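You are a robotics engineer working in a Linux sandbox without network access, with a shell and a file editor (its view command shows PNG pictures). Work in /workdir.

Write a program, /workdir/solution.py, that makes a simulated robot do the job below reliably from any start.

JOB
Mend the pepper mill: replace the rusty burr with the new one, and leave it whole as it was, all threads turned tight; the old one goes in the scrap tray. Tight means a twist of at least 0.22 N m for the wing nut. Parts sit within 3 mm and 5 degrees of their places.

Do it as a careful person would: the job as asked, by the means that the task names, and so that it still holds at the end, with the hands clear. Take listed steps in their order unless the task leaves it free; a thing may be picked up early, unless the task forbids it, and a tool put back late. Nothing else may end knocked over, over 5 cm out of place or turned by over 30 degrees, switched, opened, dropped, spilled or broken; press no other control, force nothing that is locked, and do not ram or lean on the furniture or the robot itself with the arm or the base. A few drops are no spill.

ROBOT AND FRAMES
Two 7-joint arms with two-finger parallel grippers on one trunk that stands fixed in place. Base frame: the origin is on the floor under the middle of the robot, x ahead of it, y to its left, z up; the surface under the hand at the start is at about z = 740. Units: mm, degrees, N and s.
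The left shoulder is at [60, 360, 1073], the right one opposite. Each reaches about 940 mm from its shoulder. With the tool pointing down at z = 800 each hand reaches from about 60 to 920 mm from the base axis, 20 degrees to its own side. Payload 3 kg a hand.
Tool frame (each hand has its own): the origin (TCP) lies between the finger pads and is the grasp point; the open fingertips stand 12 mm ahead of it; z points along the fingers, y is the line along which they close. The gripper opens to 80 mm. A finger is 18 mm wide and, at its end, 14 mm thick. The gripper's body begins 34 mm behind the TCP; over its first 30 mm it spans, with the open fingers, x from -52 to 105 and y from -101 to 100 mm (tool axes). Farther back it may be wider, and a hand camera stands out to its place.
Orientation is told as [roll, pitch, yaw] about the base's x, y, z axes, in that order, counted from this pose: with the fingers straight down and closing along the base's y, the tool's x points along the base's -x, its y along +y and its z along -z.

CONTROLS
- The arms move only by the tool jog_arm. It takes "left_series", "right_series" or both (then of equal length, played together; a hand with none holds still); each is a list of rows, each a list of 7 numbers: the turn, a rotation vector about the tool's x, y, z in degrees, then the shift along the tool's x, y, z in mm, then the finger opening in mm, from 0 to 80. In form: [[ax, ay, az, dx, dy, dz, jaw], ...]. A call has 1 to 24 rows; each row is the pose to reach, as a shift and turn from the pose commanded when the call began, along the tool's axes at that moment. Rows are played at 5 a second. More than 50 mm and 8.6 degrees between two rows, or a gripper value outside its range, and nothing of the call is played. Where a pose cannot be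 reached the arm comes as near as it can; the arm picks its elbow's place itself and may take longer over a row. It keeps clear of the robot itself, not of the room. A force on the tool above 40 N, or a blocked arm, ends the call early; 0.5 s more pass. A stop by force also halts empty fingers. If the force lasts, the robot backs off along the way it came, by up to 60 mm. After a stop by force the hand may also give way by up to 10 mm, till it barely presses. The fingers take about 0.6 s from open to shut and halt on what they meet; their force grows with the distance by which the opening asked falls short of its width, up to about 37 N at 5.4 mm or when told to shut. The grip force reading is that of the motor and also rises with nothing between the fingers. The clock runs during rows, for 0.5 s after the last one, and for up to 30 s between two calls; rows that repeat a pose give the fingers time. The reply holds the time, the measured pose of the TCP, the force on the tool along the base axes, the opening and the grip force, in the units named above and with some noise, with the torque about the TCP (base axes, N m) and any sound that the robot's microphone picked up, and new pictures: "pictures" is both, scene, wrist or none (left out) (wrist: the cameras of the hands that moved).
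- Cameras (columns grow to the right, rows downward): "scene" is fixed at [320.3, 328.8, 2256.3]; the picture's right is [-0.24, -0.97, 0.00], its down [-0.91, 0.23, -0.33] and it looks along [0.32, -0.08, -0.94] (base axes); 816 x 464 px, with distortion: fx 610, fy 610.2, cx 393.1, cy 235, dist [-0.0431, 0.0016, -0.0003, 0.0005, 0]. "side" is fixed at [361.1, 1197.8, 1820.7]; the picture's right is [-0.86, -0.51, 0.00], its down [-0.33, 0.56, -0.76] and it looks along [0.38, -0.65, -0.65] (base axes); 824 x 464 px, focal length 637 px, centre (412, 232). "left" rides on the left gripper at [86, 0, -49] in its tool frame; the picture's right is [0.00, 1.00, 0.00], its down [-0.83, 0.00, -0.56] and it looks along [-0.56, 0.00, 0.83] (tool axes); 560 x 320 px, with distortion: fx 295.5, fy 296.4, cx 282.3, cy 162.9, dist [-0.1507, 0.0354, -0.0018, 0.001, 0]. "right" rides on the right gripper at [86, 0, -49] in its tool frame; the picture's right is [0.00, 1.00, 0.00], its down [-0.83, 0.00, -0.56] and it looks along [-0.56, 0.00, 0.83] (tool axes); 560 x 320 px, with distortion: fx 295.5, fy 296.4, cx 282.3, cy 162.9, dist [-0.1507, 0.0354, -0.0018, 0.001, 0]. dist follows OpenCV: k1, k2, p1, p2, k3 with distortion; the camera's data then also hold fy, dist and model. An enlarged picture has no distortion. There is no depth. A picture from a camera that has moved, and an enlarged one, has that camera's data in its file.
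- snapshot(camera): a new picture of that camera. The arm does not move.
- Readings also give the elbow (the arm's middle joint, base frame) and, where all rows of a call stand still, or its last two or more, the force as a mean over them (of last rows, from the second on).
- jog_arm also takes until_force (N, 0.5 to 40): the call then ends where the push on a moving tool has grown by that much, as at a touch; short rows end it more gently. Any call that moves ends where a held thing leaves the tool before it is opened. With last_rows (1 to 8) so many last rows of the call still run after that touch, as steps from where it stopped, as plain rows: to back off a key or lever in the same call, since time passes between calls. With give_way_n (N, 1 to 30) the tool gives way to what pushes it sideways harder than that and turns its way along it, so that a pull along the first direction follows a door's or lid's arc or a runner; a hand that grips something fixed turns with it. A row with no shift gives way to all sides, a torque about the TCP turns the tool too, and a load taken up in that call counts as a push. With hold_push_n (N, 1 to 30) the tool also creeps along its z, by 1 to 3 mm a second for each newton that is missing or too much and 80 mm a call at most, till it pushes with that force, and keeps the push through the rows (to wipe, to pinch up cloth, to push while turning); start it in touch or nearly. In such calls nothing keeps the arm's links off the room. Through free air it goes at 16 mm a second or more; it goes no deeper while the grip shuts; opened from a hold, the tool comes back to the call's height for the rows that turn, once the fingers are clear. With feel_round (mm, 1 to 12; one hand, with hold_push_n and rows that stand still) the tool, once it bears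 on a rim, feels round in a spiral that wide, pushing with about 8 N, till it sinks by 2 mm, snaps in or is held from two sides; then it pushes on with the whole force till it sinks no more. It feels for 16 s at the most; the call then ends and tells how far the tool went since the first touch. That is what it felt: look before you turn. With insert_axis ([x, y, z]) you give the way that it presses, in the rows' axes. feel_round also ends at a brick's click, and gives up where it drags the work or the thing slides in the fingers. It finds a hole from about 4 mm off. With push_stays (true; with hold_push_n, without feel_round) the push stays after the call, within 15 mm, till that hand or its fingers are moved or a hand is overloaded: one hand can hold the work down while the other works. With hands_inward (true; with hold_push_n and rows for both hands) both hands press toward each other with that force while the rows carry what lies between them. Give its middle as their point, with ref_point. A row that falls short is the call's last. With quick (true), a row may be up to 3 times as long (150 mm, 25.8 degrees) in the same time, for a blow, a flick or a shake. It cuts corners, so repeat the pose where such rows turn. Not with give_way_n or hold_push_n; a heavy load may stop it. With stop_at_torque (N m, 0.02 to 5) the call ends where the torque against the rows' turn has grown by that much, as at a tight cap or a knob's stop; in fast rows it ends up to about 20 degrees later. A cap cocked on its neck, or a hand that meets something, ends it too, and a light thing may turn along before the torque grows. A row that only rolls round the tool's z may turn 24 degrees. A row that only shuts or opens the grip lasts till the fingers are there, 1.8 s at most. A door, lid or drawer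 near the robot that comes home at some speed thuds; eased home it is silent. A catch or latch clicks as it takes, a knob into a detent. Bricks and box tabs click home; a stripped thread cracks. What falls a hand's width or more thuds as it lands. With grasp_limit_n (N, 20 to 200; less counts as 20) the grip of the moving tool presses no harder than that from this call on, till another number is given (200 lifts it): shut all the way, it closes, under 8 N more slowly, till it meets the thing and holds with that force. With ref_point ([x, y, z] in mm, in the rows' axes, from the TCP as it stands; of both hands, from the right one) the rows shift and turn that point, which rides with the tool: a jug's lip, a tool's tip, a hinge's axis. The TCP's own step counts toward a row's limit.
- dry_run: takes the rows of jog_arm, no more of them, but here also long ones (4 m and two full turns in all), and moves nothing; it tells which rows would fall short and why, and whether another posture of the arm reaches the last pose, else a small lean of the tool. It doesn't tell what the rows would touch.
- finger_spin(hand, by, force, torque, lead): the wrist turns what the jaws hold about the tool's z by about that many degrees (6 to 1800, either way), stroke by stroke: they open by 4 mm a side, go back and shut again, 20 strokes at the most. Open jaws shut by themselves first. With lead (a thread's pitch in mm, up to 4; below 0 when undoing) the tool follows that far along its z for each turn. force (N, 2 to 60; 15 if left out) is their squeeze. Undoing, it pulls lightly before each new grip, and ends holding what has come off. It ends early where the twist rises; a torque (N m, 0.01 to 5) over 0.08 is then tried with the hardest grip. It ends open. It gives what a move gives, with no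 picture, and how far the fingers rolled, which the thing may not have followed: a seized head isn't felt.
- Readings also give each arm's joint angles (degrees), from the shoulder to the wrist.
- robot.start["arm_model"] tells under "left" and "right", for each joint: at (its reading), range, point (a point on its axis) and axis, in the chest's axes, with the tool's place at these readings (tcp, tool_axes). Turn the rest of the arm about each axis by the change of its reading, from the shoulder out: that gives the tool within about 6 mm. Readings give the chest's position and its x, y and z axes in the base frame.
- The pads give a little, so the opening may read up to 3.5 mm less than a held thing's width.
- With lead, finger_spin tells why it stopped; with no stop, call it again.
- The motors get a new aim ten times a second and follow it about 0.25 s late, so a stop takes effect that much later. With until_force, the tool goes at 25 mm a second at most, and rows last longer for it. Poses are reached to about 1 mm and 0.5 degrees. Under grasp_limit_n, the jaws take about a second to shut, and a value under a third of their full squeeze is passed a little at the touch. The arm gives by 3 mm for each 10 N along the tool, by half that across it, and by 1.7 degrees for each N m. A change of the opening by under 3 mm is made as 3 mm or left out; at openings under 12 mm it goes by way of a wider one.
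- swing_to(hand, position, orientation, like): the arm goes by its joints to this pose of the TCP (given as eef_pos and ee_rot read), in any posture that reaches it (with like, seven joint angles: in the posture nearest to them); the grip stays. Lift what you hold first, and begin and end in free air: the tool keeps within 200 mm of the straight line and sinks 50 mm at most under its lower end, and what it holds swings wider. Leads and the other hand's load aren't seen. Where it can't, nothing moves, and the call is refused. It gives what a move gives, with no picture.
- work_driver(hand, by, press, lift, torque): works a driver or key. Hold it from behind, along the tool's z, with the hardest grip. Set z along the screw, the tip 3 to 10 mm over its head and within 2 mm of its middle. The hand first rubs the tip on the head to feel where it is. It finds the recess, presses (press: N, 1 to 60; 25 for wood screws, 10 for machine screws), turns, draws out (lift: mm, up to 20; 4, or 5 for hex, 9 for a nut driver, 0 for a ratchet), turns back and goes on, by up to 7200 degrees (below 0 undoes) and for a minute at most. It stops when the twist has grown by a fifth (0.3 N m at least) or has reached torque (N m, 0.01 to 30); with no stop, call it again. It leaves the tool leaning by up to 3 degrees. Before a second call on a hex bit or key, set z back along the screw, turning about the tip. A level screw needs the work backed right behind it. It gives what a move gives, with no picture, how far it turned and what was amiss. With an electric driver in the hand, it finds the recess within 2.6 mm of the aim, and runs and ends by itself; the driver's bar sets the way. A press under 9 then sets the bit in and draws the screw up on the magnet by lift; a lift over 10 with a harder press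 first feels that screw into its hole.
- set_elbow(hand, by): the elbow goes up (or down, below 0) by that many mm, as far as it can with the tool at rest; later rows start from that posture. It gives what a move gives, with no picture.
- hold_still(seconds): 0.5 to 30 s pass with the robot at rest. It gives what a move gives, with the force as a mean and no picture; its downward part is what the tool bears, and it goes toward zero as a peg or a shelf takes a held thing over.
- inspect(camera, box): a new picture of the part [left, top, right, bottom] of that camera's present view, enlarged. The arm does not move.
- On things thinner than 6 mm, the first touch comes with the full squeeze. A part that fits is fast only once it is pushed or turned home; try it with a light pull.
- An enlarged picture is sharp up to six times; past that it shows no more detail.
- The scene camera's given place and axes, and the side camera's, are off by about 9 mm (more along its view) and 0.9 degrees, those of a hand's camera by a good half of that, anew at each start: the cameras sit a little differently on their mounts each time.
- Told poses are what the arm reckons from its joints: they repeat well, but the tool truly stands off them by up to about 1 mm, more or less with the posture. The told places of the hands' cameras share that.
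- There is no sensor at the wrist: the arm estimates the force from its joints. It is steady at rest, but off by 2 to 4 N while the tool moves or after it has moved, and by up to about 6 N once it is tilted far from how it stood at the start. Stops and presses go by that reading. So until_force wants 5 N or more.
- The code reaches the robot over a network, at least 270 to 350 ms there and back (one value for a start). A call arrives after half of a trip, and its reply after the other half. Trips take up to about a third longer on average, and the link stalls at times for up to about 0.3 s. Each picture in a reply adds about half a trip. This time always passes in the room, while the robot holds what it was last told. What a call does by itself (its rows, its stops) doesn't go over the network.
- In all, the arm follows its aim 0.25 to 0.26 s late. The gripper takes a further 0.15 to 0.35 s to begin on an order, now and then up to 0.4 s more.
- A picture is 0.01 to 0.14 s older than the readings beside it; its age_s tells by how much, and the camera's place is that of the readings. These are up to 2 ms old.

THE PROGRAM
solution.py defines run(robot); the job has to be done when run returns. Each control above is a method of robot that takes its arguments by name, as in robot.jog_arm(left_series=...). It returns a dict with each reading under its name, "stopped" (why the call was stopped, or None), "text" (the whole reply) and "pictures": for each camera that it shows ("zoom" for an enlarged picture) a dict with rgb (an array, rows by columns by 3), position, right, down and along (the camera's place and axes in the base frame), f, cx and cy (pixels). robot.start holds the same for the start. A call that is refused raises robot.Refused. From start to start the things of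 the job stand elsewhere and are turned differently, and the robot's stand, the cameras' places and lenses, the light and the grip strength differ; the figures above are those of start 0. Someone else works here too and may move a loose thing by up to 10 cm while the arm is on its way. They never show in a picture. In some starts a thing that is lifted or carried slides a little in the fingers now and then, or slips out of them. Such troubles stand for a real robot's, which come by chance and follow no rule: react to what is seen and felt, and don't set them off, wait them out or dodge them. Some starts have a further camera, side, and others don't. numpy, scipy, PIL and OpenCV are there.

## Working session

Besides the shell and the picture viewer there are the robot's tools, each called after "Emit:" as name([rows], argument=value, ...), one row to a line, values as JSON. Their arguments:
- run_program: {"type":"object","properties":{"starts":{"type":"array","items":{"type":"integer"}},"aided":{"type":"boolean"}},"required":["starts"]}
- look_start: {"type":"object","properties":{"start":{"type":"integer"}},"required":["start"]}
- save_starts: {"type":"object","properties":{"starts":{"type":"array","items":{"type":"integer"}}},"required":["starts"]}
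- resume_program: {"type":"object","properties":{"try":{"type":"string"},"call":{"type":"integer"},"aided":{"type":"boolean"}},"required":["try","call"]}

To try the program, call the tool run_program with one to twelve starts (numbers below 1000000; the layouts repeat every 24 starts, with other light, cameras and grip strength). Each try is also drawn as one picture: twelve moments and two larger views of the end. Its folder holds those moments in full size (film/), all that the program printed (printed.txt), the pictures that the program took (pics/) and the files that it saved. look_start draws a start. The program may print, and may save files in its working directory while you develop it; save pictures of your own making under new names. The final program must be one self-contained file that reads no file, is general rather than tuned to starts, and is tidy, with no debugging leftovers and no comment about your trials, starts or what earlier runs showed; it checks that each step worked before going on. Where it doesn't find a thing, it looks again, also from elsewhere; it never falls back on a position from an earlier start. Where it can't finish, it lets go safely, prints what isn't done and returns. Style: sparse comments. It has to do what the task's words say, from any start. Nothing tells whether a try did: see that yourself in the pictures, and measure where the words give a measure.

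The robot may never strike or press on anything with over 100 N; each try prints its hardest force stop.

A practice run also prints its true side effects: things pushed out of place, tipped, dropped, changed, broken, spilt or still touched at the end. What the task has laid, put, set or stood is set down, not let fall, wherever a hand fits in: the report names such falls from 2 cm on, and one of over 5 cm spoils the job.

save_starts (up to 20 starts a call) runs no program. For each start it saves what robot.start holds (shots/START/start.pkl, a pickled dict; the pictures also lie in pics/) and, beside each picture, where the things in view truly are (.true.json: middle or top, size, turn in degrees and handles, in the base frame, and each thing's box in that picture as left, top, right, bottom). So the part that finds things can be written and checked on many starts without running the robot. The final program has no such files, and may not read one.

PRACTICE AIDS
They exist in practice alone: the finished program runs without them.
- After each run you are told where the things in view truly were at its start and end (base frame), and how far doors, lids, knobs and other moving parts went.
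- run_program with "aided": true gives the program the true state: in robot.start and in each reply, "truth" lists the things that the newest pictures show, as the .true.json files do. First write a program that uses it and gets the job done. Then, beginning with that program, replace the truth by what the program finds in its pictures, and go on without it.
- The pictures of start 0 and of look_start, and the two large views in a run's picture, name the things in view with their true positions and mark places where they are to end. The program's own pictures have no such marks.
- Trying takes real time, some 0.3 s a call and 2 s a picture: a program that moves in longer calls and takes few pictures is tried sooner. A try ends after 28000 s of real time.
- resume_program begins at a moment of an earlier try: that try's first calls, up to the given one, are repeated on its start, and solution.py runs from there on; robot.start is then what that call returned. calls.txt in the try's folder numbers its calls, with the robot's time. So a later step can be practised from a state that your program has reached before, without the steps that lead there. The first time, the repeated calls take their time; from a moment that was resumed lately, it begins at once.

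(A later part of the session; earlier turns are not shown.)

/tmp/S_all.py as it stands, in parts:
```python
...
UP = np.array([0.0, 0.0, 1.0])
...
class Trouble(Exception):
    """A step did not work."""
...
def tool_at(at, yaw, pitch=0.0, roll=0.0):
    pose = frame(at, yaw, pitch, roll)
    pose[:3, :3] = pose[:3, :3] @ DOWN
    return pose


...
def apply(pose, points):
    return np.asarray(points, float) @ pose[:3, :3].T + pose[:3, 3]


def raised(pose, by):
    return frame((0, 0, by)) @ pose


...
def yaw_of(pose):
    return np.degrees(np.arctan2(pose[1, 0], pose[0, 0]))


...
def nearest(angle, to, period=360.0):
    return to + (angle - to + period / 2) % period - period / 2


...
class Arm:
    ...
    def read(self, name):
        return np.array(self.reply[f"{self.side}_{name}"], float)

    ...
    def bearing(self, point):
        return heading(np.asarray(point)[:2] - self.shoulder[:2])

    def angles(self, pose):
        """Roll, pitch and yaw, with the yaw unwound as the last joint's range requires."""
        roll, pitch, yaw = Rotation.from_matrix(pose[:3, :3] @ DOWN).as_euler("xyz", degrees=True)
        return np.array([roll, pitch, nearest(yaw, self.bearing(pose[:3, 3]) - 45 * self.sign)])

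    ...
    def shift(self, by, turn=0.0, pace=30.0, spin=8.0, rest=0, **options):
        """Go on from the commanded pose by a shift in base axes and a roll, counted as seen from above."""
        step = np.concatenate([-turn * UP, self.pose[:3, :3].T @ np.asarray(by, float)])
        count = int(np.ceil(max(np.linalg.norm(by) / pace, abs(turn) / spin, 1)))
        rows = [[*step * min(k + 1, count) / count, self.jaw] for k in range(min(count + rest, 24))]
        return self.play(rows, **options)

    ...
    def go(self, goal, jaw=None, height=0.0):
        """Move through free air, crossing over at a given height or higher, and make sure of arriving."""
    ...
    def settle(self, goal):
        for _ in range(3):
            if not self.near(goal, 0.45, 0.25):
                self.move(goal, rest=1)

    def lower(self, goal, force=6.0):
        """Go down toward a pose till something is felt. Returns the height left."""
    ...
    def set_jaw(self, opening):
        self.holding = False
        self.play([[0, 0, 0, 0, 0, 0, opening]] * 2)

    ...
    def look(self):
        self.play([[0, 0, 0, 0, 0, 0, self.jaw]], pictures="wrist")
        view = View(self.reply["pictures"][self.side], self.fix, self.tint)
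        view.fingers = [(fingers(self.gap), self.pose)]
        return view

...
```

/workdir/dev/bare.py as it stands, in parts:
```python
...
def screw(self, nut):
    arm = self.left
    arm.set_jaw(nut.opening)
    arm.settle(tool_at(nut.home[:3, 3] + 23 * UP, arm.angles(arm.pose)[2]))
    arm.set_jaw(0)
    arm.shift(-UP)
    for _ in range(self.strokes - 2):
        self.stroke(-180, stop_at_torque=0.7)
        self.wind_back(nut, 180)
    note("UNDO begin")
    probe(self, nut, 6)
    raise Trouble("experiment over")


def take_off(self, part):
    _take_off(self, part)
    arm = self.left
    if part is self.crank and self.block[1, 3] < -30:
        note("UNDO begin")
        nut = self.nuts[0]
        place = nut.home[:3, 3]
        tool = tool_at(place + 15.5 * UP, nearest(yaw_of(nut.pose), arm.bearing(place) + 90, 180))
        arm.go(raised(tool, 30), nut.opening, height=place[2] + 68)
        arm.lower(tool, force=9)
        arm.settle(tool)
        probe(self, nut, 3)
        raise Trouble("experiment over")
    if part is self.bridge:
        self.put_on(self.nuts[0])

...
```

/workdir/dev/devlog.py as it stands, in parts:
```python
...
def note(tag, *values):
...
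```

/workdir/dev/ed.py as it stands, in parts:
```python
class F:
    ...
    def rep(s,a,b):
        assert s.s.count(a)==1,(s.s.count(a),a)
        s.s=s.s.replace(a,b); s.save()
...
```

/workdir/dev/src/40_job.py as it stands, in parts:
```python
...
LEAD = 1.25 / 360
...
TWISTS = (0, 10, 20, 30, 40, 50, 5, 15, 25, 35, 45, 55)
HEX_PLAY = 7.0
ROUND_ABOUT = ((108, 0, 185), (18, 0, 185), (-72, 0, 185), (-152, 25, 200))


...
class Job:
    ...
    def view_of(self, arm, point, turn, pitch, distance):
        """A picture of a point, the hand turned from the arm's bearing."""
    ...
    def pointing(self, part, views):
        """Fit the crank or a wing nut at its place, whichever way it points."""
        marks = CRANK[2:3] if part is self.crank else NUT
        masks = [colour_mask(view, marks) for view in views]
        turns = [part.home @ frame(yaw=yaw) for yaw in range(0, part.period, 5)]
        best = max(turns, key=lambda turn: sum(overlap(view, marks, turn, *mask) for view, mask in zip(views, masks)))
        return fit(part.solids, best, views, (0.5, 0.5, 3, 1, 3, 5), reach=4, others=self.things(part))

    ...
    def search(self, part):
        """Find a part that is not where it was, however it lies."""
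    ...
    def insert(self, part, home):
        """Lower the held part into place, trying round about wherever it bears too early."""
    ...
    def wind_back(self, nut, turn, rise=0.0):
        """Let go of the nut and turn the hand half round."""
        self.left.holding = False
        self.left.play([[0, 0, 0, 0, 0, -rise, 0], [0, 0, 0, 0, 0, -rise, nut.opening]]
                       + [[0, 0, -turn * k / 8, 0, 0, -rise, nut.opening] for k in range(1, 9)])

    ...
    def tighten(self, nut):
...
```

```bash
cd /workdir && cat dev/src/00_head.py dev/src/30_arm.py; cat dev/undo.py; cat dev/build.py
```

```text
"""Replace the rusty burr of a pepper mill with the new one and put the mill together again."""
from contextlib import suppress
from itertools import chain, cycle, product

import cv2
import numpy as np
from scipy.spatial import ConvexHull
from scipy.spatial.transform import Rotation
from scipy.special import expit

DOWN = np.diag([-1.0, 1.0, -1.0])
UP = np.array([0.0, 0.0, 1.0])
TABLE = 740.0
ALOFT = TABLE + 250


class Trouble(Exception):
    """A step did not work."""


# ---------------------------------------------------------------- frames

def frame(at=(0, 0, 0), yaw=0.0, pitch=0.0, roll=0.0):
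    pose = np.eye(4)
    pose[:3, :3] = Rotation.from_euler("xyz", [roll, pitch, yaw], degrees=True).as_matrix()
    pose[:3, 3] = at
    return pose


def tool_at(at, yaw, pitch=0.0, roll=0.0):
    pose = frame(at, yaw, pitch, roll)
    pose[:3, :3] = pose[:3, :3] @ DOWN
    return pose


def nudge(step):
    """The pose of a shift (mm) and a rotation vector (degrees)."""
    pose = np.eye(4)
    pose[:3, :3] = Rotation.from_rotvec(step[3:], degrees=True).as_matrix()
    pose[:3, 3] = step[:3]
    return pose


def inverse(pose):
    back = np.eye(4)
    back[:3, :3] = pose[:3, :3].T
    back[:3, 3] = -pose[:3, :3].T @ pose[:3, 3]
    return back


def apply(pose, points):
    return np.asarray(points, float) @ pose[:3, :3].T + pose[:3, 3]


def raised(pose, by):
    return frame((0, 0, by)) @ pose


def backed(tool, by=35.0):
    return tool @ frame(-by * UP)


def yaw_of(pose):
    return np.degrees(np.arctan2(pose[1, 0], pose[0, 0]))


def tilt_of(pose):
    return np.degrees(np.arccos(np.clip(pose[2, 2], -1, 1)))


def heading(vector):
    return np.degrees(np.arctan2(vector[1], vector[0]))


def unit(angle):
    return np.array([np.cos(np.radians(angle)), np.sin(np.radians(angle)), 0.0])


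def nearest(angle, to, period=360.0):
    return to + (angle - to + period / 2) % period - period / 2


def apart(a, b):
    return float(np.hypot(a[0] - b[0], a[1] - b[1]))


# ---------------------------------------------------------------- arms

class Slipped(Trouble):
    """The held part is no longer in the fingers."""


class Blocked(Trouble):
    """The hand did not get to where it was sent."""


class Arm:
    def __init__(self, robot, side):
        self.robot, self.side, self.reply = robot, side, robot.start
        self.sign = 1 if side == "left" else -1
        model = robot.start["arm_model"][side]
        self.shoulder = np.add(robot.start["chest position"], model["point"][0])
        self.easy_joints = [float(angle) for angle in model["at"]]
        self.jaw, self.holding = 80.0, False
        self.fix, self.tint = np.eye(4), None

    def read(self, name):
        return np.array(self.reply[f"{self.side}_{name}"], float)

    @property
    def pose(self):
        roll, pitch, yaw = self.read("ee_rot")
        return tool_at(self.read("eef_pos"), yaw, pitch, roll)

    @property
    def at(self):
        return self.read("eef_pos")

    @property
    def gap(self):
        return float(self.read("finger_gap"))

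    def bearing(self, point):
        return heading(np.asarray(point)[:2] - self.shoulder[:2])

    def angles(self, pose):
        """Roll, pitch and yaw, with the yaw unwound as the last joint's range requires."""
        roll, pitch, yaw = Rotation.from_matrix(pose[:3, :3] @ DOWN).as_euler("xyz", degrees=True)
        return np.array([roll, pitch, nearest(yaw, self.bearing(pose[:3, 3]) - 45 * self.sign)])

    def wrist(self, pose):
        """The flange and the middle of the wrist at a tool pose, counted from the shoulder."""
        axis = pose[:3, 2]
        flange = pose[:3, 3] - 207 * axis - self.shoulder
        across = flange - (flange @ axis) * axis
        return flange, flange - 88 * across / np.linalg.norm(across)

    def posture(self, pose):
        """The reach that is left over (mm) and the bend of the wrist (joint 6), the elbow being up."""
        axis, (flange, wrist) = pose[:3, 2], self.wrist(pose)
        span = np.linalg.norm(wrist)
        slope = np.arccos(min((393 ** 2 + span ** 2 - 327 ** 2) / (2 * 393 * span), 1)) - np.arcsin(wrist[2] / span)
        lean = np.arctan2(axis @ unit(heading(flange)), -axis[2])
        return 719 - span, 78 - np.degrees(slope + lean)

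    def forearm_clearance(self, pose, obstacles):
        """The wrist and the forearm's side bar, taken as balls, against the table and the obstacles' corners."""
        flange, wrist = self.wrist(pose)
        aside = self.sign * np.cross(pose[:3, 2], flange - wrist) / 88
        back = 0.3 * UP - wrist / np.linalg.norm(wrist)
        bar = [wrist + 85 * aside + k * back for k in (0, 50, 100)]
        balls = self.shoulder + np.array([flange, wrist, wrist + 45 * aside, *bar])
        corners = np.concatenate([apply(place, corners_of(solids)) for solids, place in obstacles])
        return min(np.linalg.norm(corners[:, None] - balls, axis=2).min(), balls[:, 2].min() - TABLE) - 55

    def reaches(self, pose):
        spare, bend = self.posture(pose)
        turn = self.sign * (self.angles(pose)[2] - self.bearing(pose[:3, 3]))
        return spare > 3 and bend > -30 and -197 < turn < 112 and apart(pose[:3, 3], self.shoulder) > 280

    def drawn_in(self, pose, spare=5.0):
        """The pose, drawn toward the shoulder as far as the arm's reach demands."""
        for _ in range(5):
            lack = min(spare - self.posture(pose)[0], apart(pose[:3, 3], self.shoulder) - 400)
            if lack > 0:
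                pose = frame(-lack * unit(self.bearing(pose[:3, 3]))) @ pose
        return pose

    def play(self, rows, **options):
        rows = [[float(value) for value in row] for row in rows]
        self.reply = self.robot.jog_arm(**{f"{self.side}_series": rows}, **options)
        self.jaw = rows[-1][6]
        stopped = self.reply["stopped"]
        if self.holding and self.jaw == 0:
            if stopped and "left the tool" in stopped:
                self.reply = self.robot.hold_still(seconds=0.8)
            if self.gap < 1.5:
                self.holding = False
                raise Slipped("a part slipped from the fingers")
        return stopped

    def shift(self, by, turn=0.0, pace=30.0, spin=8.0, rest=0, **options):
        """Go on from the commanded pose by a shift in base axes and a roll, counted as seen from above."""
        step = np.concatenate([-turn * UP, self.pose[:3, :3].T @ np.asarray(by, float)])
        count = int(np.ceil(max(np.linalg.norm(by) / pace, abs(turn) / spin, 1)))
        rows = [[*step * min(k + 1, count) / count, self.jaw] for k in range(min(count + rest, 24))]
        return self.play(rows, **options)

    def course(self, start, goal, pace):
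        """The way between two poses, straight where the reach allows, in legs of rows that ease in and out."""
        def along(share):
            return self.drawn_in(tool_at(start[:3, 3] + share * way, *(first + share * turn)[::-1]), spare)

        first, way = self.angles(start), goal[:3, 3] - start[:3, 3]
        turn, spare = self.angles(goal) - first, min(5, self.posture(start)[0], self.posture(goal)[0])
        length = 20 * np.linalg.norm(np.diff([along(k / 20)[:3, 3] for k in range(21)], axis=0), axis=1).max()
        span = max(length / pace, np.hypot(abs(turn[0]) + abs(turn[2]), turn[1]) / 7.8)
        legs = int(span // 20) + 1
        speeds = np.ones(max(int(np.ceil(span / legs + (span > 1))), 1))
        speeds[[0, -1]] = 0.5
        return [[along((leg + share) / legs) for share in np.cumsum(speeds) / speeds.sum()] for leg in range(legs)]

    def move(self, goal, jaw=None, pace=42.0, rest=0, via=(), **options):
        """Go to a pose by way of others. Returns why the move was stopped, if it was."""
        stops = [self.pose, *via, goal]
        legs = [leg for start, end in zip(stops, stops[1:]) for leg in self.course(start, end, pace)]
        stopped = None
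        while legs and not stopped:
            poses = legs.pop(0)
            while legs and len(poses) + len(legs[0]) < 23:
                poses = poses + poses[-1:] + legs.pop(0)
            steps = inverse(self.pose) @ np.array(poses + poses[-1:] * rest)
            turns = Rotation.from_matrix(steps[:, :3, :3]).as_rotvec(degrees=True)
            rows = [[*turn, *step[:3, 3], self.jaw if jaw is None else jaw] for turn, step in zip(turns, steps)]
            stopped = self.play(rows, **options) or (None if self.near(poses[-1], 7, 3) else "the hand fell short")
        return stopped

    def near(self, goal, distance, angle):
        error = inverse(goal) @ self.pose
        turn = np.degrees(Rotation.from_matrix(error[:3, :3]).magnitude())
        return np.linalg.norm(error[:3, 3]) < distance and turn < angle

    def go(self, goal, jaw=None, height=0.0):
        """Move through free air, crossing over at a given height or higher, and make sure of arriving."""
        for attempt in range(4):
            if attempt == 2:
                self.unwind()
                height = max(height, ALOFT + 40)
            ends = () if self.near(raised(goal, self.at[2] - goal[2, 3]), 25, 20) else (self.pose, goal)
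            via = [self.drawn_in(raised(end, height - end[2, 3])) for end in ends if end[2, 3] < height - 5]
            stopped = self.move(goal, jaw, via=via)
            if self.near(goal, 5, 3):
                return
            if stopped and "short" not in stopped:
                raise Blocked(f"the {self.side} hand was stopped on its way: {stopped}")
        raise Blocked(f"the {self.side} hand cannot get to {goal[:3, 3].round()}")

    def unwind(self):
        """Take up the easiest posture again, high over the table, when joints have run into their ends."""
        aloft = tool_at(self.shoulder + (620, 0, 10), 0)
        self.move(self.drawn_in(raised(self.pose, aloft[2, 3] - self.at[2])))
        if self.at[2] > ALOFT - 10:
            self.move(aloft)
        note("UNWIND", self.pose, self.read("joint angles"))  #DEV
        if self.at[2] > aloft[2, 3] - 30:
            with suppress(self.robot.Refused):
                self.reply = self.robot.swing_to(hand=self.side, position=aloft[:3, 3].tolist(),
                                                 orientation=[0.0, 0.0, 0.0], like=self.easy_joints)

    def settle(self, goal):
        for _ in range(3):
            if not self.near(goal, 0.45, 0.25):
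                self.move(goal, rest=1)

    def lower(self, goal, force=6.0):
        """Go down toward a pose till something is felt. Returns the height left."""
        for _ in range(6):
            level = self.at[2]
            stopped = self.move(goal, pace=2.5 if level - goal[2, 3] < 45 else 4.5, until_force=force)
            if not stopped or level - self.at[2] < 1.5:
                break
        return self.at[2] - goal[2, 3]

    def back_off(self):
        self.shift(-35 * self.pose[:3, 2], pace=8)
        self.shift(25 * UP)

    def set_jaw(self, opening):
        self.holding = False
        self.play([[0, 0, 0, 0, 0, 0, opening]] * 2)

    def clasp(self, low, high):
        """Shut the fingers and tell whether they hold something of the expected width."""
        self.set_jaw(0.0)
        self.holding = low < self.gap < high
        return self.holding

    def look(self):
        self.play([[0, 0, 0, 0, 0, 0, self.jaw]], pictures="wrist")
        view = View(self.reply["pictures"][self.side], self.fix, self.tint)
        view.fingers = [(fingers(self.gap), self.pose)]
        return view

    def aimed_at(self, point, yaw, pitch, distance):
        """The tool pose from which the hand's camera has a point in the middle of its picture."""
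        sight = np.array([86.0, 0.0, -49.0]) + distance * np.array([-0.56, 0.0, 0.83])
        return self.drawn_in(tool_at(point - tool_at((0, 0, 0), yaw, pitch)[:3, :3] @ sight, yaw, pitch))

# DEV: measure the twist that undoes each nut, at the start and after retightening
_retighten, _take_off = Job.retighten, Job.take_off


def undo_test(self, nuts, steps=22):
    arm = self.left
    note("UNDO begin")
    for nut in nuts:
        views = [self.view_of(arm, apply(self.mill, 145 * UP), *stand) for stand in ROUND_ABOUT[2:0:-1]]
        pose, _ = self.pointing(nut, views)
        place = nut.home[:3, 3]
        tool = tool_at(place + 16 * UP, nearest(yaw_of(pose) + 20, arm.bearing(place) - 20, 180))
        arm.go(raised(tool, 30), nut.opening, height=place[2] + 68)
        arm.lower(tool, force=9)
        arm.settle(tool)
        arm.shift((0, 0, 0), 2, rest=2)
        note("UNDO free", arm.read("wrist_torque")[2])
        arm.set_jaw(0)
        for k in range(steps):
            arm.shift((0, 0, 0), 3, rest=2, **({"pictures": "wrist"} if k % 3 == 2 else {}))
            note("UNDO", arm.angles(arm.pose)[2], arm.read("wrist_torque")[2], arm.gap)
        arm.set_jaw(nut.opening)
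        note("UNDO free", arm.read("wrist_torque")[2])
        arm.shift(30 * UP, pace=10)
    for nut in nuts:
        views = [self.view_of(arm, apply(self.mill, 145 * UP), *stand) for stand in ROUND_ABOUT[2:0:-1]]
        nut.pose = frame(nut.home[:3, 3], yaw_of(self.pointing(nut, views)[0]))
    note("UNDO end")


def take_off(self, part):
    _take_off(self, part)
    if part is self.crank:
        undo_test(self, self.nuts if self.block[1, 3] > -30 else self.nuts[::-1], 26)


def retighten(self):
    _retighten(self)
    undo_test(self, self.nuts, 30)
    raise Trouble("experiment over")


Job.retighten, Job.take_off = retighten, take_off
"""build.py [final | RUN STEP] [+file.py ...]  (+file: appended dev code)"""
import sys,glob,pickle,re
extra=[a[1:] for a in sys.argv[1:] if a[0]=='+']; args=[a for a in sys.argv[1:] if a[0]!='+']
src=''.join(open(f).read() for f in sorted(glob.glob('/workdir/dev/src/*.py')))
if args==['final']:
    src=''.join(l for l in src.splitlines(True) if '#DEV' not in l)
else:
    state=None
    if len(args)==2:
        raw=open(glob.glob('/workdir/runs/%s*/state%02d.pkl'%(args[0],int(args[1])))[0],'rb').read()
        print('resume at call',pickle.loads(raw)[1]); state=raw.hex()
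    src+=open('/workdir/dev/devlog.py').read()+'\nRESUME=%r\n'%state
    for f in extra: src+='\n'+open('/workdir/dev/'+f).read()
compile(src,'solution.py','exec')
open('/workdir/solution.py','w').write(src); print(len(src.splitlines()),'lines')
```

```bash
cd /workdir && cat dev/devlog.py dev/undostat.py dev/ed.py dev/brief.py
```

```text
# ---------------------------------------------------------------- DEV ONLY
import pickle, json, os, traceback
np.set_printoptions(precision=1, suppress=True, linewidth=220)
LOG = {"n": 0, "t": 0.0, "file": None, "truth": {}}


def _fmt(x):
    if isinstance(x, np.ndarray) and x.shape == (4, 4):
        flipped = x[2, 2] < 0
        r = Rotation.from_matrix(x[:3, :3] @ (DOWN if flipped else np.eye(3))).as_euler("xyz", degrees=True)
        return "%s[%.1f %.1f %.1f | %.1f %.1f %.1f]" % ("T" if flipped else "", *x[:3, 3], *r)
    if isinstance(x, (float, np.floating)):
        return "%.2f" % x
    return str(x)


def note(tag, *values):
    if LOG["file"] is None:
        LOG["file"] = open("log.txt", "w")
    LOG["file"].write("%4d %6.1f %s %s\n" % (LOG["n"], LOG["t"], tag, " ".join(_fmt(v) for v in values)))
    LOG["file"].flush()
    with open("notes.pkl", "ab") as f:
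        pickle.dump((LOG["n"], tag, [str(v) if isinstance(v, Exception) else v for v in values]), f)


class Logged:
    def __init__(self, robot):
        self._r = robot
        self.start, self.Refused = robot.start, robot.Refused

    def __getattr__(self, name):
        def call(**kw):
            out = getattr(self._r, name)(**kw)
            LOG["n"] += 1
            LOG["t"] = out.get("time_s", LOG["t"])
            with open("trace.txt", "a") as f:
                side = "right" if "right_series" in kw or kw.get("camera") == "right" or kw.get("hand") == "right" else "left"
                f.write("%d %.1f %s %s %s %s F%s T%s gap %s %s J%s\n" % (LOG["n"], LOG["t"], name, side[0], out.get(side + "_eef_pos"), out.get(side + "_ee_rot"),
                        out.get(side + "_contact_force"), out.get(side + "_wrist_torque"), out.get(side + "_finger_gap"), (out.get("stopped") or "")[:110], [round(a) for a in out.get(side + "_joint angles", [])]))
            s = out.get("stopped")
            if s and "as was asked" not in s and "amount asked" not in s:
                note("STOP", s)
            for l in out.get("text", "").splitlines():
                if l.startswith("heard"):
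                    note("SOUND", l[:100])
            if out.get("pictures"):
                open("picorder.txt", "a").write("%d\n" % LOG["n"] * len(out["pictures"]))
                for t in out.get("truth", []):
                    key = t["name"]
                    if "top" in t or key == "leaflet":
                        continue
                    line = (tuple(t.get("centre", t.get("top"))), t.get("yaw"), t.get("tilt"), tuple(t.get("foot_top_z", ())))
                    if line not in LOG["truth"].setdefault(key, []):
                        LOG["truth"][key] = LOG["truth"][key][-(2 if key in ("wing nut", "spindle block") else 0) or len(LOG["truth"][key]):] + [line]
                        note("      truth", key, *line)
            return out
        return call


def checkpoint(job, index, name):
    note("=====", index, name)
    state = {k: v for k, v in vars(job).items() if k in ("mill", "tray", "block", "spare_block", "strokes", "table")}
    parts = [{k: v for k, v in vars(p).items() if k in ("home", "pose", "hold", "lost", "done")} for p in job.parts]
    arms = [{k: v for k, v in vars(a).items() if k in ("fix", "tint", "jaw", "holding", "easy_joints", "shoulder")} for a in (job.left, job.right)]
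    pickle.dump((index, LOG["n"], state, parts, arms), open("state%02d.pkl" % index, "wb"))


def resume(job):
    if RESUME is None:
        return 0
    index, LOG["n"], state, parts, arms = pickle.loads(bytes.fromhex(RESUME))
    vars(job).update(state)
    for p, d in zip(job.parts, parts):
        vars(p).update(d)
    for a, d in zip((job.left, job.right), arms):
        vars(a).update(d)
    return index
import glob,re,sys
for d in sorted(glob.glob('/workdir/runs/%s*'%sys.argv[1])):
    L=open(d+'/log.txt').read().splitlines(); print('##',d[-7:]); out=''; on=False
    for l in L:
        if 'UNDO begin' in l: on=True; out+='\nBEGIN'
        elif 'UNDO end' in l: on=False; out+='\n'
        elif 'UNDO free' in l: out+=' [free %s]\n'%l.split()[-1]
        elif 'UNDO' in l: out+=' '+l.split()[4]
        elif 'SOUND' in l: out+=' '+l[12:]
        elif 'truth wing' in l and on:
            m=re.search(r'\(\S+ (\S+), (\S+)\) (\S+) (\S+) \((\S+), (\S+)\)',l)
            if abs(float(m[1])-120)<65: out+=' <%s %.0f z%.0f/%.0f/%.0f>'%('N' if float(m[1])>120 else 'F',float(m[3]),float(m[5])-880,float(m[2])-890,float(m[6])-900)
        elif ' tight ' in l: out+=' tight '+'/'.join(l.split()[-2:])
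    print(out)
class F:
    def __init__(s,name):
        import glob
        s.p=glob.glob('/workdir/dev/src/%s*.py'%name)[0] if name[0].isdigit() else '/workdir/dev/'+name
        s.s=open(s.p).read()
    def rep(s,a,b):
        assert s.s.count(a)==1,(s.s.count(a),a)
        s.s=s.s.replace(a,b); s.save()
    def between(s,a,b,new):
        i=s.s.index(a); j=s.s.index(b,i+1) if b else len(s.s); s.s=s.s[:i]+new+s.s[j:]; s.save()
    def save(s): open(s.p,'w').write(s.s)
"""brief.py RUN [starts...] : notable log lines, compact"""
import sys,glob,re
for d in sorted(glob.glob('/workdir/runs/%s*'%sys.argv[1])):
    if len(sys.argv)>2 and d.split('start')[-1] not in sys.argv[2:]: continue
    print('##',d.split('/')[-1]); last=None; rep=0
    for l in open(d+'/log.txt'):
        m=re.match(r' *(\d+) +[\d.]+ (INJECT|SLIPPED|examine|rearrange|missed|BLOCKED|LEFT|OUT OF|GAVE|POURED|UNWIND|STOP.*force on|STOP.*block)(.*)',l)
        if not m: continue
        t=m[2]+m[3]
        if m[2]=='examine':
            g=re.match(r'examine ([a-z ]+) T?\[(\S+) (\S+) (\S+) .*?\] (\S+) (\S+) \[.*\] (\S+) (\S+)',t)
            t='ex %s (%.0f,%.0f,%.0f) c%s s%s t%.0f z%.0f'%(g[1],*map(float,g.groups()[1:4]),g[5],g[6],float(g[7]),float(g[8]))
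            if float(g[5])<0.25 and float(g[6])<0.5: rep+=1; continue
        t=re.sub(r'(\d)\.\d+(?=[ \]])',r'\1',t) if m[2]!='examine' else t
        if rep: print('     (%d empty looks)'%rep); rep=0
        print(m[1],t[:135])
    if rep: print('     (%d empty looks)'%rep)
```

```bash
cd /workdir && cp -r dev/src dev/src_v5 && cat > /tmp/e.py <<'E'
import sys; sys.path.insert(0,'/workdir/dev')
from ed import F
f=F('40')
f.rep('''            self.wind_back(nut, 180)
        self.tighten(nut)

''','''            self.wind_back(nut, 180)
        self.tighten(nut)
        if not any(other.done for other in self.nuts):
            self.ease(nut)

    def ease(self, nut):
        """A nut that is tight by itself rocks the bridge, so it goes back a little till the other one is on."""
        arm, left = self.left, EASING
        end = arm.bearing(arm.at) + 100
        note("EASE", arm.look() and 0)  #DEV
        while left > 0:
            if arm.angles(arm.pose)[2] > end - 10:
                self.wind_back(nut, -180)
            arm.set_jaw(0)
            turn = min(left, end - arm.angles(arm.pose)[2])
            arm.shift(LEAD * turn * UP, turn)
            left -= turn
        arm.set_jaw(nut.opening)
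        note("EASED", arm.look() and 0)  #DEV

''')
f.rep('''HEX_PLAY = 7.0
''','''HEX_PLAY = 7.0
EASING = 170.0
''')
E
python /tmp/e.py && cat > dev/depth.py <<'E'
# DEV: after retightening, undo each nut in small steps to see how far it sat below its first depth
_retighten = Job.retighten


def depth_test(self):
    arm = self.left
    note("DEPTH begin")
    for nut in self.nuts:
        views = [self.view_of(arm, apply(self.mill, 145 * UP), *stand) for stand in ROUND_ABOUT[2:0:-1]]
        pose, _ = self.pointing(nut, views)
        place = nut.home[:3, 3]
        tool = tool_at(place + 15.5 * UP, nearest(yaw_of(pose) + 25, arm.bearing(place) - 100, 180))
        arm.go(raised(tool, 30), nut.opening, height=place[2] + 68)
        arm.lower(tool, force=9)
        arm.settle(tool)
        arm.shift((0, 0, 0), 2, rest=2)
        free = arm.read("wrist_torque")[2]
        arm.set_jaw(0)
        for k in range(16):
            if arm.angles(arm.pose)[2] > arm.bearing(place) + 92:
                self.wind_back(nut, -180)
                arm.set_jaw(0)
            arm.shift(12 * LEAD * UP, 12, spin=6, rest=2, pictures="wrist")
            t = [t for t in arm.reply["truth"] if t["name"] == "wing nut" and abs(t["centre"][1] - place[1]) < 10]
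            if t:
                note("DEPTH", "N" if place[1] > 120 else "F", t[0]["yaw"], t[0]["foot_top_z"][0], t[0]["centre"][2], arm.read("wrist_torque")[2] - free)
                if t[0]["centre"][2] > 892.5 and k > 3:
                    break
        arm.set_jaw(nut.opening)
        arm.shift(30 * UP, pace=10)


def retighten(self):
    _retighten(self)
    depth_test(self)
    raise Trouble("experiment over")


Job.retighten = retighten
E
cat > dev/depthstat.py <<'E'
import glob,re,sys
for d in sorted(glob.glob('/workdir/runs/%s*'%sys.argv[1])):
    L=open(d+'/log.txt').read().splitlines(); out='## '+d.split('start')[-1]; on=False; S={'N':[],'F':[]}
    for l in L:
        if '===== 11' in l: on=True
        if 'DEPTH begin' in l: on=False
        elif ' DEPTH ' in l:
            w=l.split()[3:]; S[w[0]].append(list(map(float,w[1:])))
        elif not on: continue
        elif '=====' in l: out+=' |'
        elif 'EASE' in l: out+=' '+l.split()[2]
        elif 'SOUND' in l: out+=' '+l[12:]
        elif 'truth wing' in l:
            m=re.search(r'\(\S+ (\S+), (\S+)\) (\S+) (\S+) \((\S+), (\S+)\)',l)
            if abs(float(m[1])-120)<65 and 885<float(m[2])<896: out+=' <%s %.0f z%.0f/%.0f>'%('N' if float(m[1])>120 else 'F',float(m[3]),float(m[5])-880,float(m[2])-890)
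        elif ' tight ' in l: out+=' T'+'/'.join(l.split()[-2:])
    print(out)
    for k,s in S.items():
        if not s: continue
        turn=[0]
        for a,b in zip(s,s[1:]): turn.append(turn[-1]+(b[0]-a[0]+180)%360-180)
        flip=[i for i,r in enumerate(s) if r[2]>892.5]
        txt='d>%.0f deg'%turn[-1] if not flip else 'd<0' if flip[0]==0 else 'd=%.0f deg'%((turn[flip[0]]+turn[flip[0]-1])/2)
        print('    ',k,txt,'undo peak %.2f'%-min(r[3] for r in s), ' '.join('%.1f'%-r[3] for r in s))
E
python dev/build.py +depth.py
```

```text
1824 lines
```

Emit:
run_program(starts=[48,49,50,51,52,53,54,55], aided=true)

```text
start 48: the program ran to its end; ended at 1220 s after 509 calls; force stops 0; side effects: none; picture: runs/047_start48/film.png
truly, at the start (base frame, mm): burr middle [716.0, -80.0, 813.0], turned -107.0 degrees; green hopper middle [800.0, 120.0, 840.0], turned -90.0 degrees; red bridge middle [800.0, 120.0, 883.0], turned -90.0 degrees; crank middle [833.0, 101.0, 927.0], turned -30.0 degrees; wing nut middle [800.0, 180.0, 892.0], turned -90.0 degrees; wing nut middle [800.0, 60.0, 892.0], turned -90.0 degrees; rusty burr middle [800.0, 120.0, 861.0], turned -90.0 degrees; scrap tray top [820.0, -195.0, 744.0], turned -90.0 degrees; spindle block middle [716.0, -80.0, 750.0], turned -107.0 degrees
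truly, at the end (base frame, mm): burr middle [800.0, 120.0, 861.0], turned -95.0 degrees; green hopper middle [801.0, 120.0, 840.0], turned -95.0 degrees; red bridge middle [800.0, 121.0, 883.0], turned -90.0 degrees; crank middle [699.0, 570.0, 757.0], turned 28.0 degrees; wing nut middle [800.0, 180.0, 893.0], turned 108.0 degrees; wing nut middle [800.0, 60.0, 893.0], turned 98.0 degrees; rusty burr middle [819.0, -201.0, 757.0], turned 92.0 degrees; scrap tray top [820.0, -195.0, 744.0], turned -90.0 degrees
Stopped: experiment over. Not done: tighten both wing nuts fully; put on the crank.

start 49: the program ran to its end; ended at 1204 s after 491 calls; force stops 0; side effects: none; picture: runs/047_start49/film.png
truly, at the start (base frame, mm): burr middle [701.0, -22.0, 813.0], turned -99.0 degrees; green hopper middle [800.0, 120.0, 840.0], turned -90.0 degrees; red bridge middle [800.0, 120.0, 883.0], turned -90.0 degrees; crank middle [833.0, 101.0, 927.0], turned -30.0 degrees; wing nut middle [800.0, 180.0, 892.0], turned -90.0 degrees; wing nut middle [800.0, 60.0, 892.0], turned -90.0 degrees; rusty burr middle [800.0, 120.0, 861.0], turned -90.0 degrees; scrap tray top [820.0, -195.0, 744.0], turned -90.0 degrees; scrap tray middle [820.0, -195.0, 754.0], turned -90.0 degrees; spindle block middle [701.0, -22.0, 750.0], turned -99.0 degrees
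truly, at the end (base frame, mm): burr middle [800.0, 120.0, 861.0], turned -90.0 degrees; green hopper middle [800.0, 120.0, 840.0], turned -98.0 degrees; red bridge middle [800.0, 120.0, 883.0], turned 90.0 degrees; crank middle [700.0, 570.0, 757.0], turned 28.0 degrees; wing nut middle [800.0, 180.0, 893.0], turned 104.0 degrees; wing nut middle [800.0, 60.0, 893.0], turned 101.0 degrees; rusty burr middle [819.0, -203.0, 757.0], turned 92.0 degrees; scrap tray top [820.0, -199.0, 744.0], turned -90.0 degrees
Stopped: experiment over. Not done: tighten both wing nuts fully; put on the crank.

start 50: the program ran to its end; ended at 1341 s after 568 calls; force stops 0; side effects: none; picture: runs/047_start50/film.png
truly, at the start (base frame, mm): burr middle [637.0, -27.0, 813.0], turned -95.0 degrees; green hopper middle [800.0, 120.0, 840.0], turned -90.0 degrees; red bridge middle [800.0, 120.0, 883.0], turned -90.0 degrees; crank middle [833.0, 101.0, 927.0], turned -30.0 degrees; wing nut middle [800.0, 180.0, 892.0], turned -90.0 degrees; wing nut middle [800.0, 60.0, 892.0], turned -90.0 degrees; rusty burr middle [800.0, 120.0, 861.0], turned -90.0 degrees; scrap tray top [820.0, -195.0, 744.0], turned -90.0 degrees; scrap tray middle [820.0, -195.0, 754.0], turned -90.0 degrees; spindle block middle [637.0, -27.0, 750.0], turned -95.0 degrees
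truly, at the end (base frame, mm): burr middle [800.0, 120.0, 861.0], turned -80.0 degrees; green hopper middle [800.0, 120.0, 840.0], turned -97.0 degrees; red bridge middle [800.0, 121.0, 883.0], turned -90.0 degrees; crank middle [701.0, 570.0, 757.0], turned 29.0 degrees; wing nut middle [800.0, 180.0, 893.0], turned 80.0 degrees; wing nut middle [800.0, 60.0, 893.0], turned 71.0 degrees; rusty burr middle [818.0, -198.0, 757.0], turned 91.0 degrees; scrap tray top [820.0, -195.0, 744.0], turned -90.0 degrees
Stopped: experiment over. Not done: tighten both wing nuts fully; put on the crank.

start 51: the program ran to its end; ended at 1192 s after 500 calls; force stops 0; side effects: none; picture: runs/047_start51/film.png
truly, at the start (base frame, mm): burr middle [681.0, -22.0, 813.0], turned -75.0 degrees; green hopper middle [800.0, 120.0, 840.0], turned -90.0 degrees; red bridge middle [800.0, 120.0, 883.0], turned -90.0 degrees; crank middle [833.0, 101.0, 927.0], turned -30.0 degrees; wing nut middle [800.0, 180.0, 892.0], turned -90.0 degrees; wing nut middle [800.0, 60.0, 892.0], turned -90.0 degrees; rusty burr middle [800.0, 120.0, 861.0], turned -90.0 degrees; scrap tray top [820.0, -195.0, 744.0], turned -90.0 degrees
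truly, at the end (base frame, mm): burr middle [800.0, 120.0, 861.0], turned -65.0 degrees; green hopper middle [800.0, 120.0, 840.0], turned -94.0 degrees; red bridge middle [800.0, 121.0, 883.0], turned -90.0 degrees; crank middle [700.0, 570.0, 757.0], turned 29.0 degrees; wing nut middle [800.0, 180.0, 893.0], turned 107.0 degrees; wing nut middle [800.0, 60.0, 893.0], turned 99.0 degrees; rusty burr middle [819.0, -197.0, 757.0], turned 91.0 degrees; scrap tray top [820.0, -195.0, 744.0], turned -90.0 degrees
Stopped: experiment over. Not done: tighten both wing nuts fully; put on the crank.

start 52: the program ran to its end; ended at 1198 s after 491 calls; force stops 0; side effects: none; picture: runs/047_start52/film.png
truly, at the start (base frame, mm): burr middle [662.0, -29.0, 813.0], turned -118.0 degrees; green hopper middle [800.0, 120.0, 840.0], turned -90.0 degrees; red bridge middle [800.0, 120.0, 883.0], turned -90.0 degrees; crank middle [833.0, 101.0, 927.0], turned -30.0 degrees; wing nut middle [800.0, 180.0, 892.0], turned -90.0 degrees; wing nut middle [800.0, 60.0, 892.0], turned -90.0 degrees; rusty burr middle [800.0, 120.0, 861.0], turned -90.0 degrees; scrap tray top [820.0, -195.0, 744.0], turned -90.0 degrees; scrap tray middle [820.0, -195.0, 754.0], turned -90.0 degrees; spindle block middle [662.0, -29.0, 750.0], turned -118.0 degrees
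truly, at the end (base frame, mm): burr middle [800.0, 120.0, 861.0], turned -106.0 degrees; green hopper middle [801.0, 120.0, 840.0], turned -96.0 degrees; red bridge middle [799.0, 121.0, 883.0], turned -90.0 degrees; crank middle [700.0, 571.0, 757.0], turned 28.0 degrees; wing nut middle [800.0, 180.0, 893.0], turned 106.0 degrees; wing nut middle [800.0, 60.0, 893.0], turned 73.0 degrees; rusty burr middle [819.0, -195.0, 757.0], turned 91.0 degrees; scrap tray top [820.0, -195.0, 744.0], turned -90.0 degrees
Stopped: experiment over. Not done: tighten both wing nuts fully; put on the crank.

start 53: the program ran to its end; ended at 1234 s after 497 calls; force stops 2, the hardest at 46 N; side effects: none; picture: runs/047_start53/film.png
truly, at the start (base frame, mm): burr middle [751.0, -54.0, 813.0], turned -115.0 degrees; green hopper middle [800.0, 120.0, 840.0], turned -90.0 degrees; red bridge middle [800.0, 120.0, 883.0], turned -90.0 degrees; crank middle [833.0, 101.0, 927.0], turned -30.0 degrees; wing nut middle [800.0, 180.0, 892.0], turned -90.0 degrees; wing nut middle [800.0, 60.0, 892.0], turned -90.0 degrees; rusty burr middle [800.0, 120.0, 861.0], turned -90.0 degrees; scrap tray top [820.0, -195.0, 744.0], turned -90.0 degrees
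truly, at the end (base frame, mm): burr middle [800.0, 120.0, 861.0], turned -105.0 degrees; green hopper middle [800.0, 120.0, 840.0], turned -94.0 degrees; red bridge middle [799.0, 120.0, 883.0], turned -90.0 degrees; crank middle [700.0, 570.0, 757.0], turned 28.0 degrees; wing nut middle [800.0, 180.0, 893.0], turned 141.0 degrees; wing nut middle [800.0, 60.0, 893.0], turned 79.0 degrees; rusty burr middle [820.0, -187.0, 757.0], turned 91.0 degrees; scrap tray top [820.0, -195.0, 744.0], turned -90.0 degrees
Stopped: experiment over. Not done: tighten both wing nuts fully; put on the crank.

start 54: the program ran to its end; ended at 1200 s after 498 calls; force stops 0; side effects: none; picture: runs/047_start54/film.png
truly, at the start (base frame, mm): burr middle [671.0, -23.0, 813.0], turned -85.0 degrees; green hopper middle [800.0, 120.0, 840.0], turned -90.0 degrees; red bridge middle [800.0, 120.0, 883.0], turned -90.0 degrees; crank middle [833.0, 101.0, 927.0], turned -30.0 degrees; wing nut middle [800.0, 180.0, 892.0], turned -90.0 degrees; wing nut middle [800.0, 60.0, 892.0], turned -90.0 degrees; rusty burr middle [800.0, 120.0, 861.0], turned -90.0 degrees; scrap tray top [820.0, -195.0, 744.0], turned -90.0 degrees; spindle block middle [671.0, -23.0, 750.0], turned -85.0 degrees
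truly, at the end (base frame, mm): burr middle [800.0, 120.0, 861.0], turned -75.0 degrees; green hopper middle [800.0, 120.0, 840.0], turned -91.0 degrees; red bridge middle [799.0, 120.0, 883.0], turned -90.0 degrees; crank middle [700.0, 569.0, 757.0], turned 28.0 degrees; wing nut middle [800.0, 180.0, 893.0], turned 138.0 degrees; wing nut middle [800.0, 60.0, 893.0], turned 99.0 degrees; rusty burr middle [820.0, -194.0, 757.0], turned 92.0 degrees; scrap tray top [820.0, -195.0, 744.0], turned -90.0 degrees
Stopped: experiment over. Not done: tighten both wing nuts fully; put on the crank.

start 55: the program ran to its end; ended at 1256 s after 515 calls; force stops 0; side effects: none; picture: runs/047_start55/film.png
truly, at the start (base frame, mm): burr middle [661.0, -57.0, 813.0], turned -67.0 degrees; green hopper middle [800.0, 120.0, 840.0], turned -90.0 degrees; red bridge middle [800.0, 120.0, 883.0], turned -90.0 degrees; crank middle [833.0, 101.0, 927.0], turned -30.0 degrees; wing nut middle [800.0, 180.0, 892.0], turned -90.0 degrees; wing nut middle [800.0, 60.0, 892.0], turned -90.0 degrees; rusty burr middle [800.0, 120.0, 861.0], turned -90.0 degrees; scrap tray top [820.0, -195.0, 744.0], turned -90.0 degrees; spindle block middle [661.0, -57.0, 750.0], turned -67.0 degrees; scrap tray middle [820.0, -195.0, 754.0], turned -90.0 degrees
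truly, at the end (base frame, mm): burr middle [800.0, 120.0, 861.0], turned -50.0 degrees; green hopper middle [800.0, 120.0, 840.0], turned -97.0 degrees; red bridge middle [800.0, 121.0, 883.0], turned -90.0 degrees; crank middle [699.0, 570.0, 757.0], turned 28.0 degrees; wing nut middle [800.0, 180.0, 892.0], turned 102.0 degrees; wing nut middle [800.0, 60.0, 893.0], turned 101.0 degrees; rusty burr middle [820.0, -196.0, 757.0], turned 91.0 degrees; scrap tray top [820.0, -195.0, 744.0], turned -90.0 degrees
Stopped: experiment over. Not done: tighten both wing nuts fully; put on the crank.
```

```bash
cd /workdir && python dev/depthstat.py 047; python dev/brief.py 047 53
```

```text
## 48 | T1.18/-0.10 <F -109 z1/2> EASE <F 47 z2/2> EASED | T0.54/0.00 T1.03/0.00 <N -21 z2/2> <F 47 z2/2> | T0.57/-0.11 T1.10/-0.06
     N d=118 deg undo peak 0.81 0.7 0.8 0.5 0.4 0.3 0.2 0.1 0.1 -0.1 0.0 -0.1
     F d=56 deg undo peak 0.18 0.1 0.0 0.1 0.2 -0.0 0.1
## 49 | T1.29/0.00 <F -136 z1/2> EASE <F 16 z2/2> EASED | T1.12/-0.19 <N 35 z2/2> | T0.59/-0.11 T1.16/-0.10
     N d=56 deg undo peak 0.42 0.4 0.1 0.2 0.1 -0.0 0.0
     F d=92 deg undo peak 0.35 0.2 0.3 0.3 0.2 0.3 0.2 0.2 0.1 0.1
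## 50 | T1.12/-0.16 <F -143 z1/2> EASE <F 10 z2/2> EASED | T0.62/-0.26 <N -30 z2/2> | T0.71/-0.16 T1.02/-0.10
     N d=107 deg undo peak 0.72 0.7 0.7 0.6 0.4 0.4 0.2 0.1 0.1 0.2 0.1
     F d=67 deg undo peak 0.03 0.0 -0.1 -0.1 -0.2 -0.0 -0.2 -0.2
## 51 | T1.04/-0.36 <F -104 z1/2> EASE <F 48 z2/2> EASED | T0.41/-0.06 T0.65/-0.24 <N -27 z2/2> | T0.52/-0.14 T0.98/-0.15
     N d=132 deg undo peak 0.88 0.9 0.9 0.8 0.8 0.6 0.5 0.5 0.3 0.2 0.0 0.0 0.2
     F d=67 deg undo peak 0.17 0.2 0.2 0.1 0.2 0.0 -0.0 0.1
## 52 | T1.50/-0.02 <F -128 z1/2> EASE <F 26 z2/2> EASED | T0.97/-0.09 <N -21 z2/2> | T0.64/0.11 T0.98/0.18 T1.13/-0.13
     N d=120 deg undo peak 1.02 1.0 0.7 0.8 0.6 0.6 0.5 0.1 0.3 0.1 0.2 -0.0
     F d=80 deg undo peak 0.22 0.2 0.1 0.1 0.1 0.1 -0.1 -0.1 -0.1
## 53 | T1.10/0.14 <F -173 z1/2> EASE <F -69 z2/2> EASED | T1.25/0.16 <N 85 z2/2> <F -69 z2/2> | T1.02/0.13 T1.32/0.11
     N d<0 undo peak 0.38 0.3 0.4 0.4 0.3 0.2
     F d=144 deg undo peak 0.48 0.5 0.3 0.3 0.3 0.2 0.1 0.2 0.1 0.1 0.1 -0.0 0.1 -0.1
## 54 | T0.71/-0.02 <F -177 z1/2> EASE <F -74 z1/2> EASED | T1.10/-0.09 <N 83 z2/3> <F -74 z1/2> | T1.16/-0.06 T1.20/-0.05
     N d<0 undo peak 0.14 0.1 0.1 0.0 -0.1 -0.0
     F d=166 deg undo peak 0.72 0.7 0.6 0.5 0.3 0.2 0.3 0.1 0.1 0.1 0.1 0.1 0.1 -0.0 -0.1 -0.0
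## 55 | T1.28/-0.03 <F -126 z1/2> EASE <F 28 z2/2> EASED | T0.68/0.03 T1.15/0.03 <N 10 z2/2> | T0.74/0.17 T1.10/-0.05 T1.20/-0.10
     N d=81 deg undo peak 0.55 0.5 0.5 0.6 0.3 0.2 0.2 0.1 -0.0
     F d=116 deg undo peak 0.59 0.6 0.6 0.5 0.5 0.3 0.4 0.2 0.3 0.5 0.1 0.1
## 047_start53
131 STOP stopped in row 6 (left hand): the force on the tool passed its limit at 46 N (the readings are from after the stop); the commanded
131 SLIPPED wing nut [803 49 892 | 0 -1 -42]
133 STOP stopped in row 3 (left hand): the force on the tool passed its limit at 40 N (the readings are from after the stop); the commanded
138 ex wing nut (800,60,890) c0.77 s0.81 t1 z890
230 ex rusty burr (886,-182,765) c0.65 s0.70 t97 z743
495 GAVE UP Traceback (most recent call last):
```

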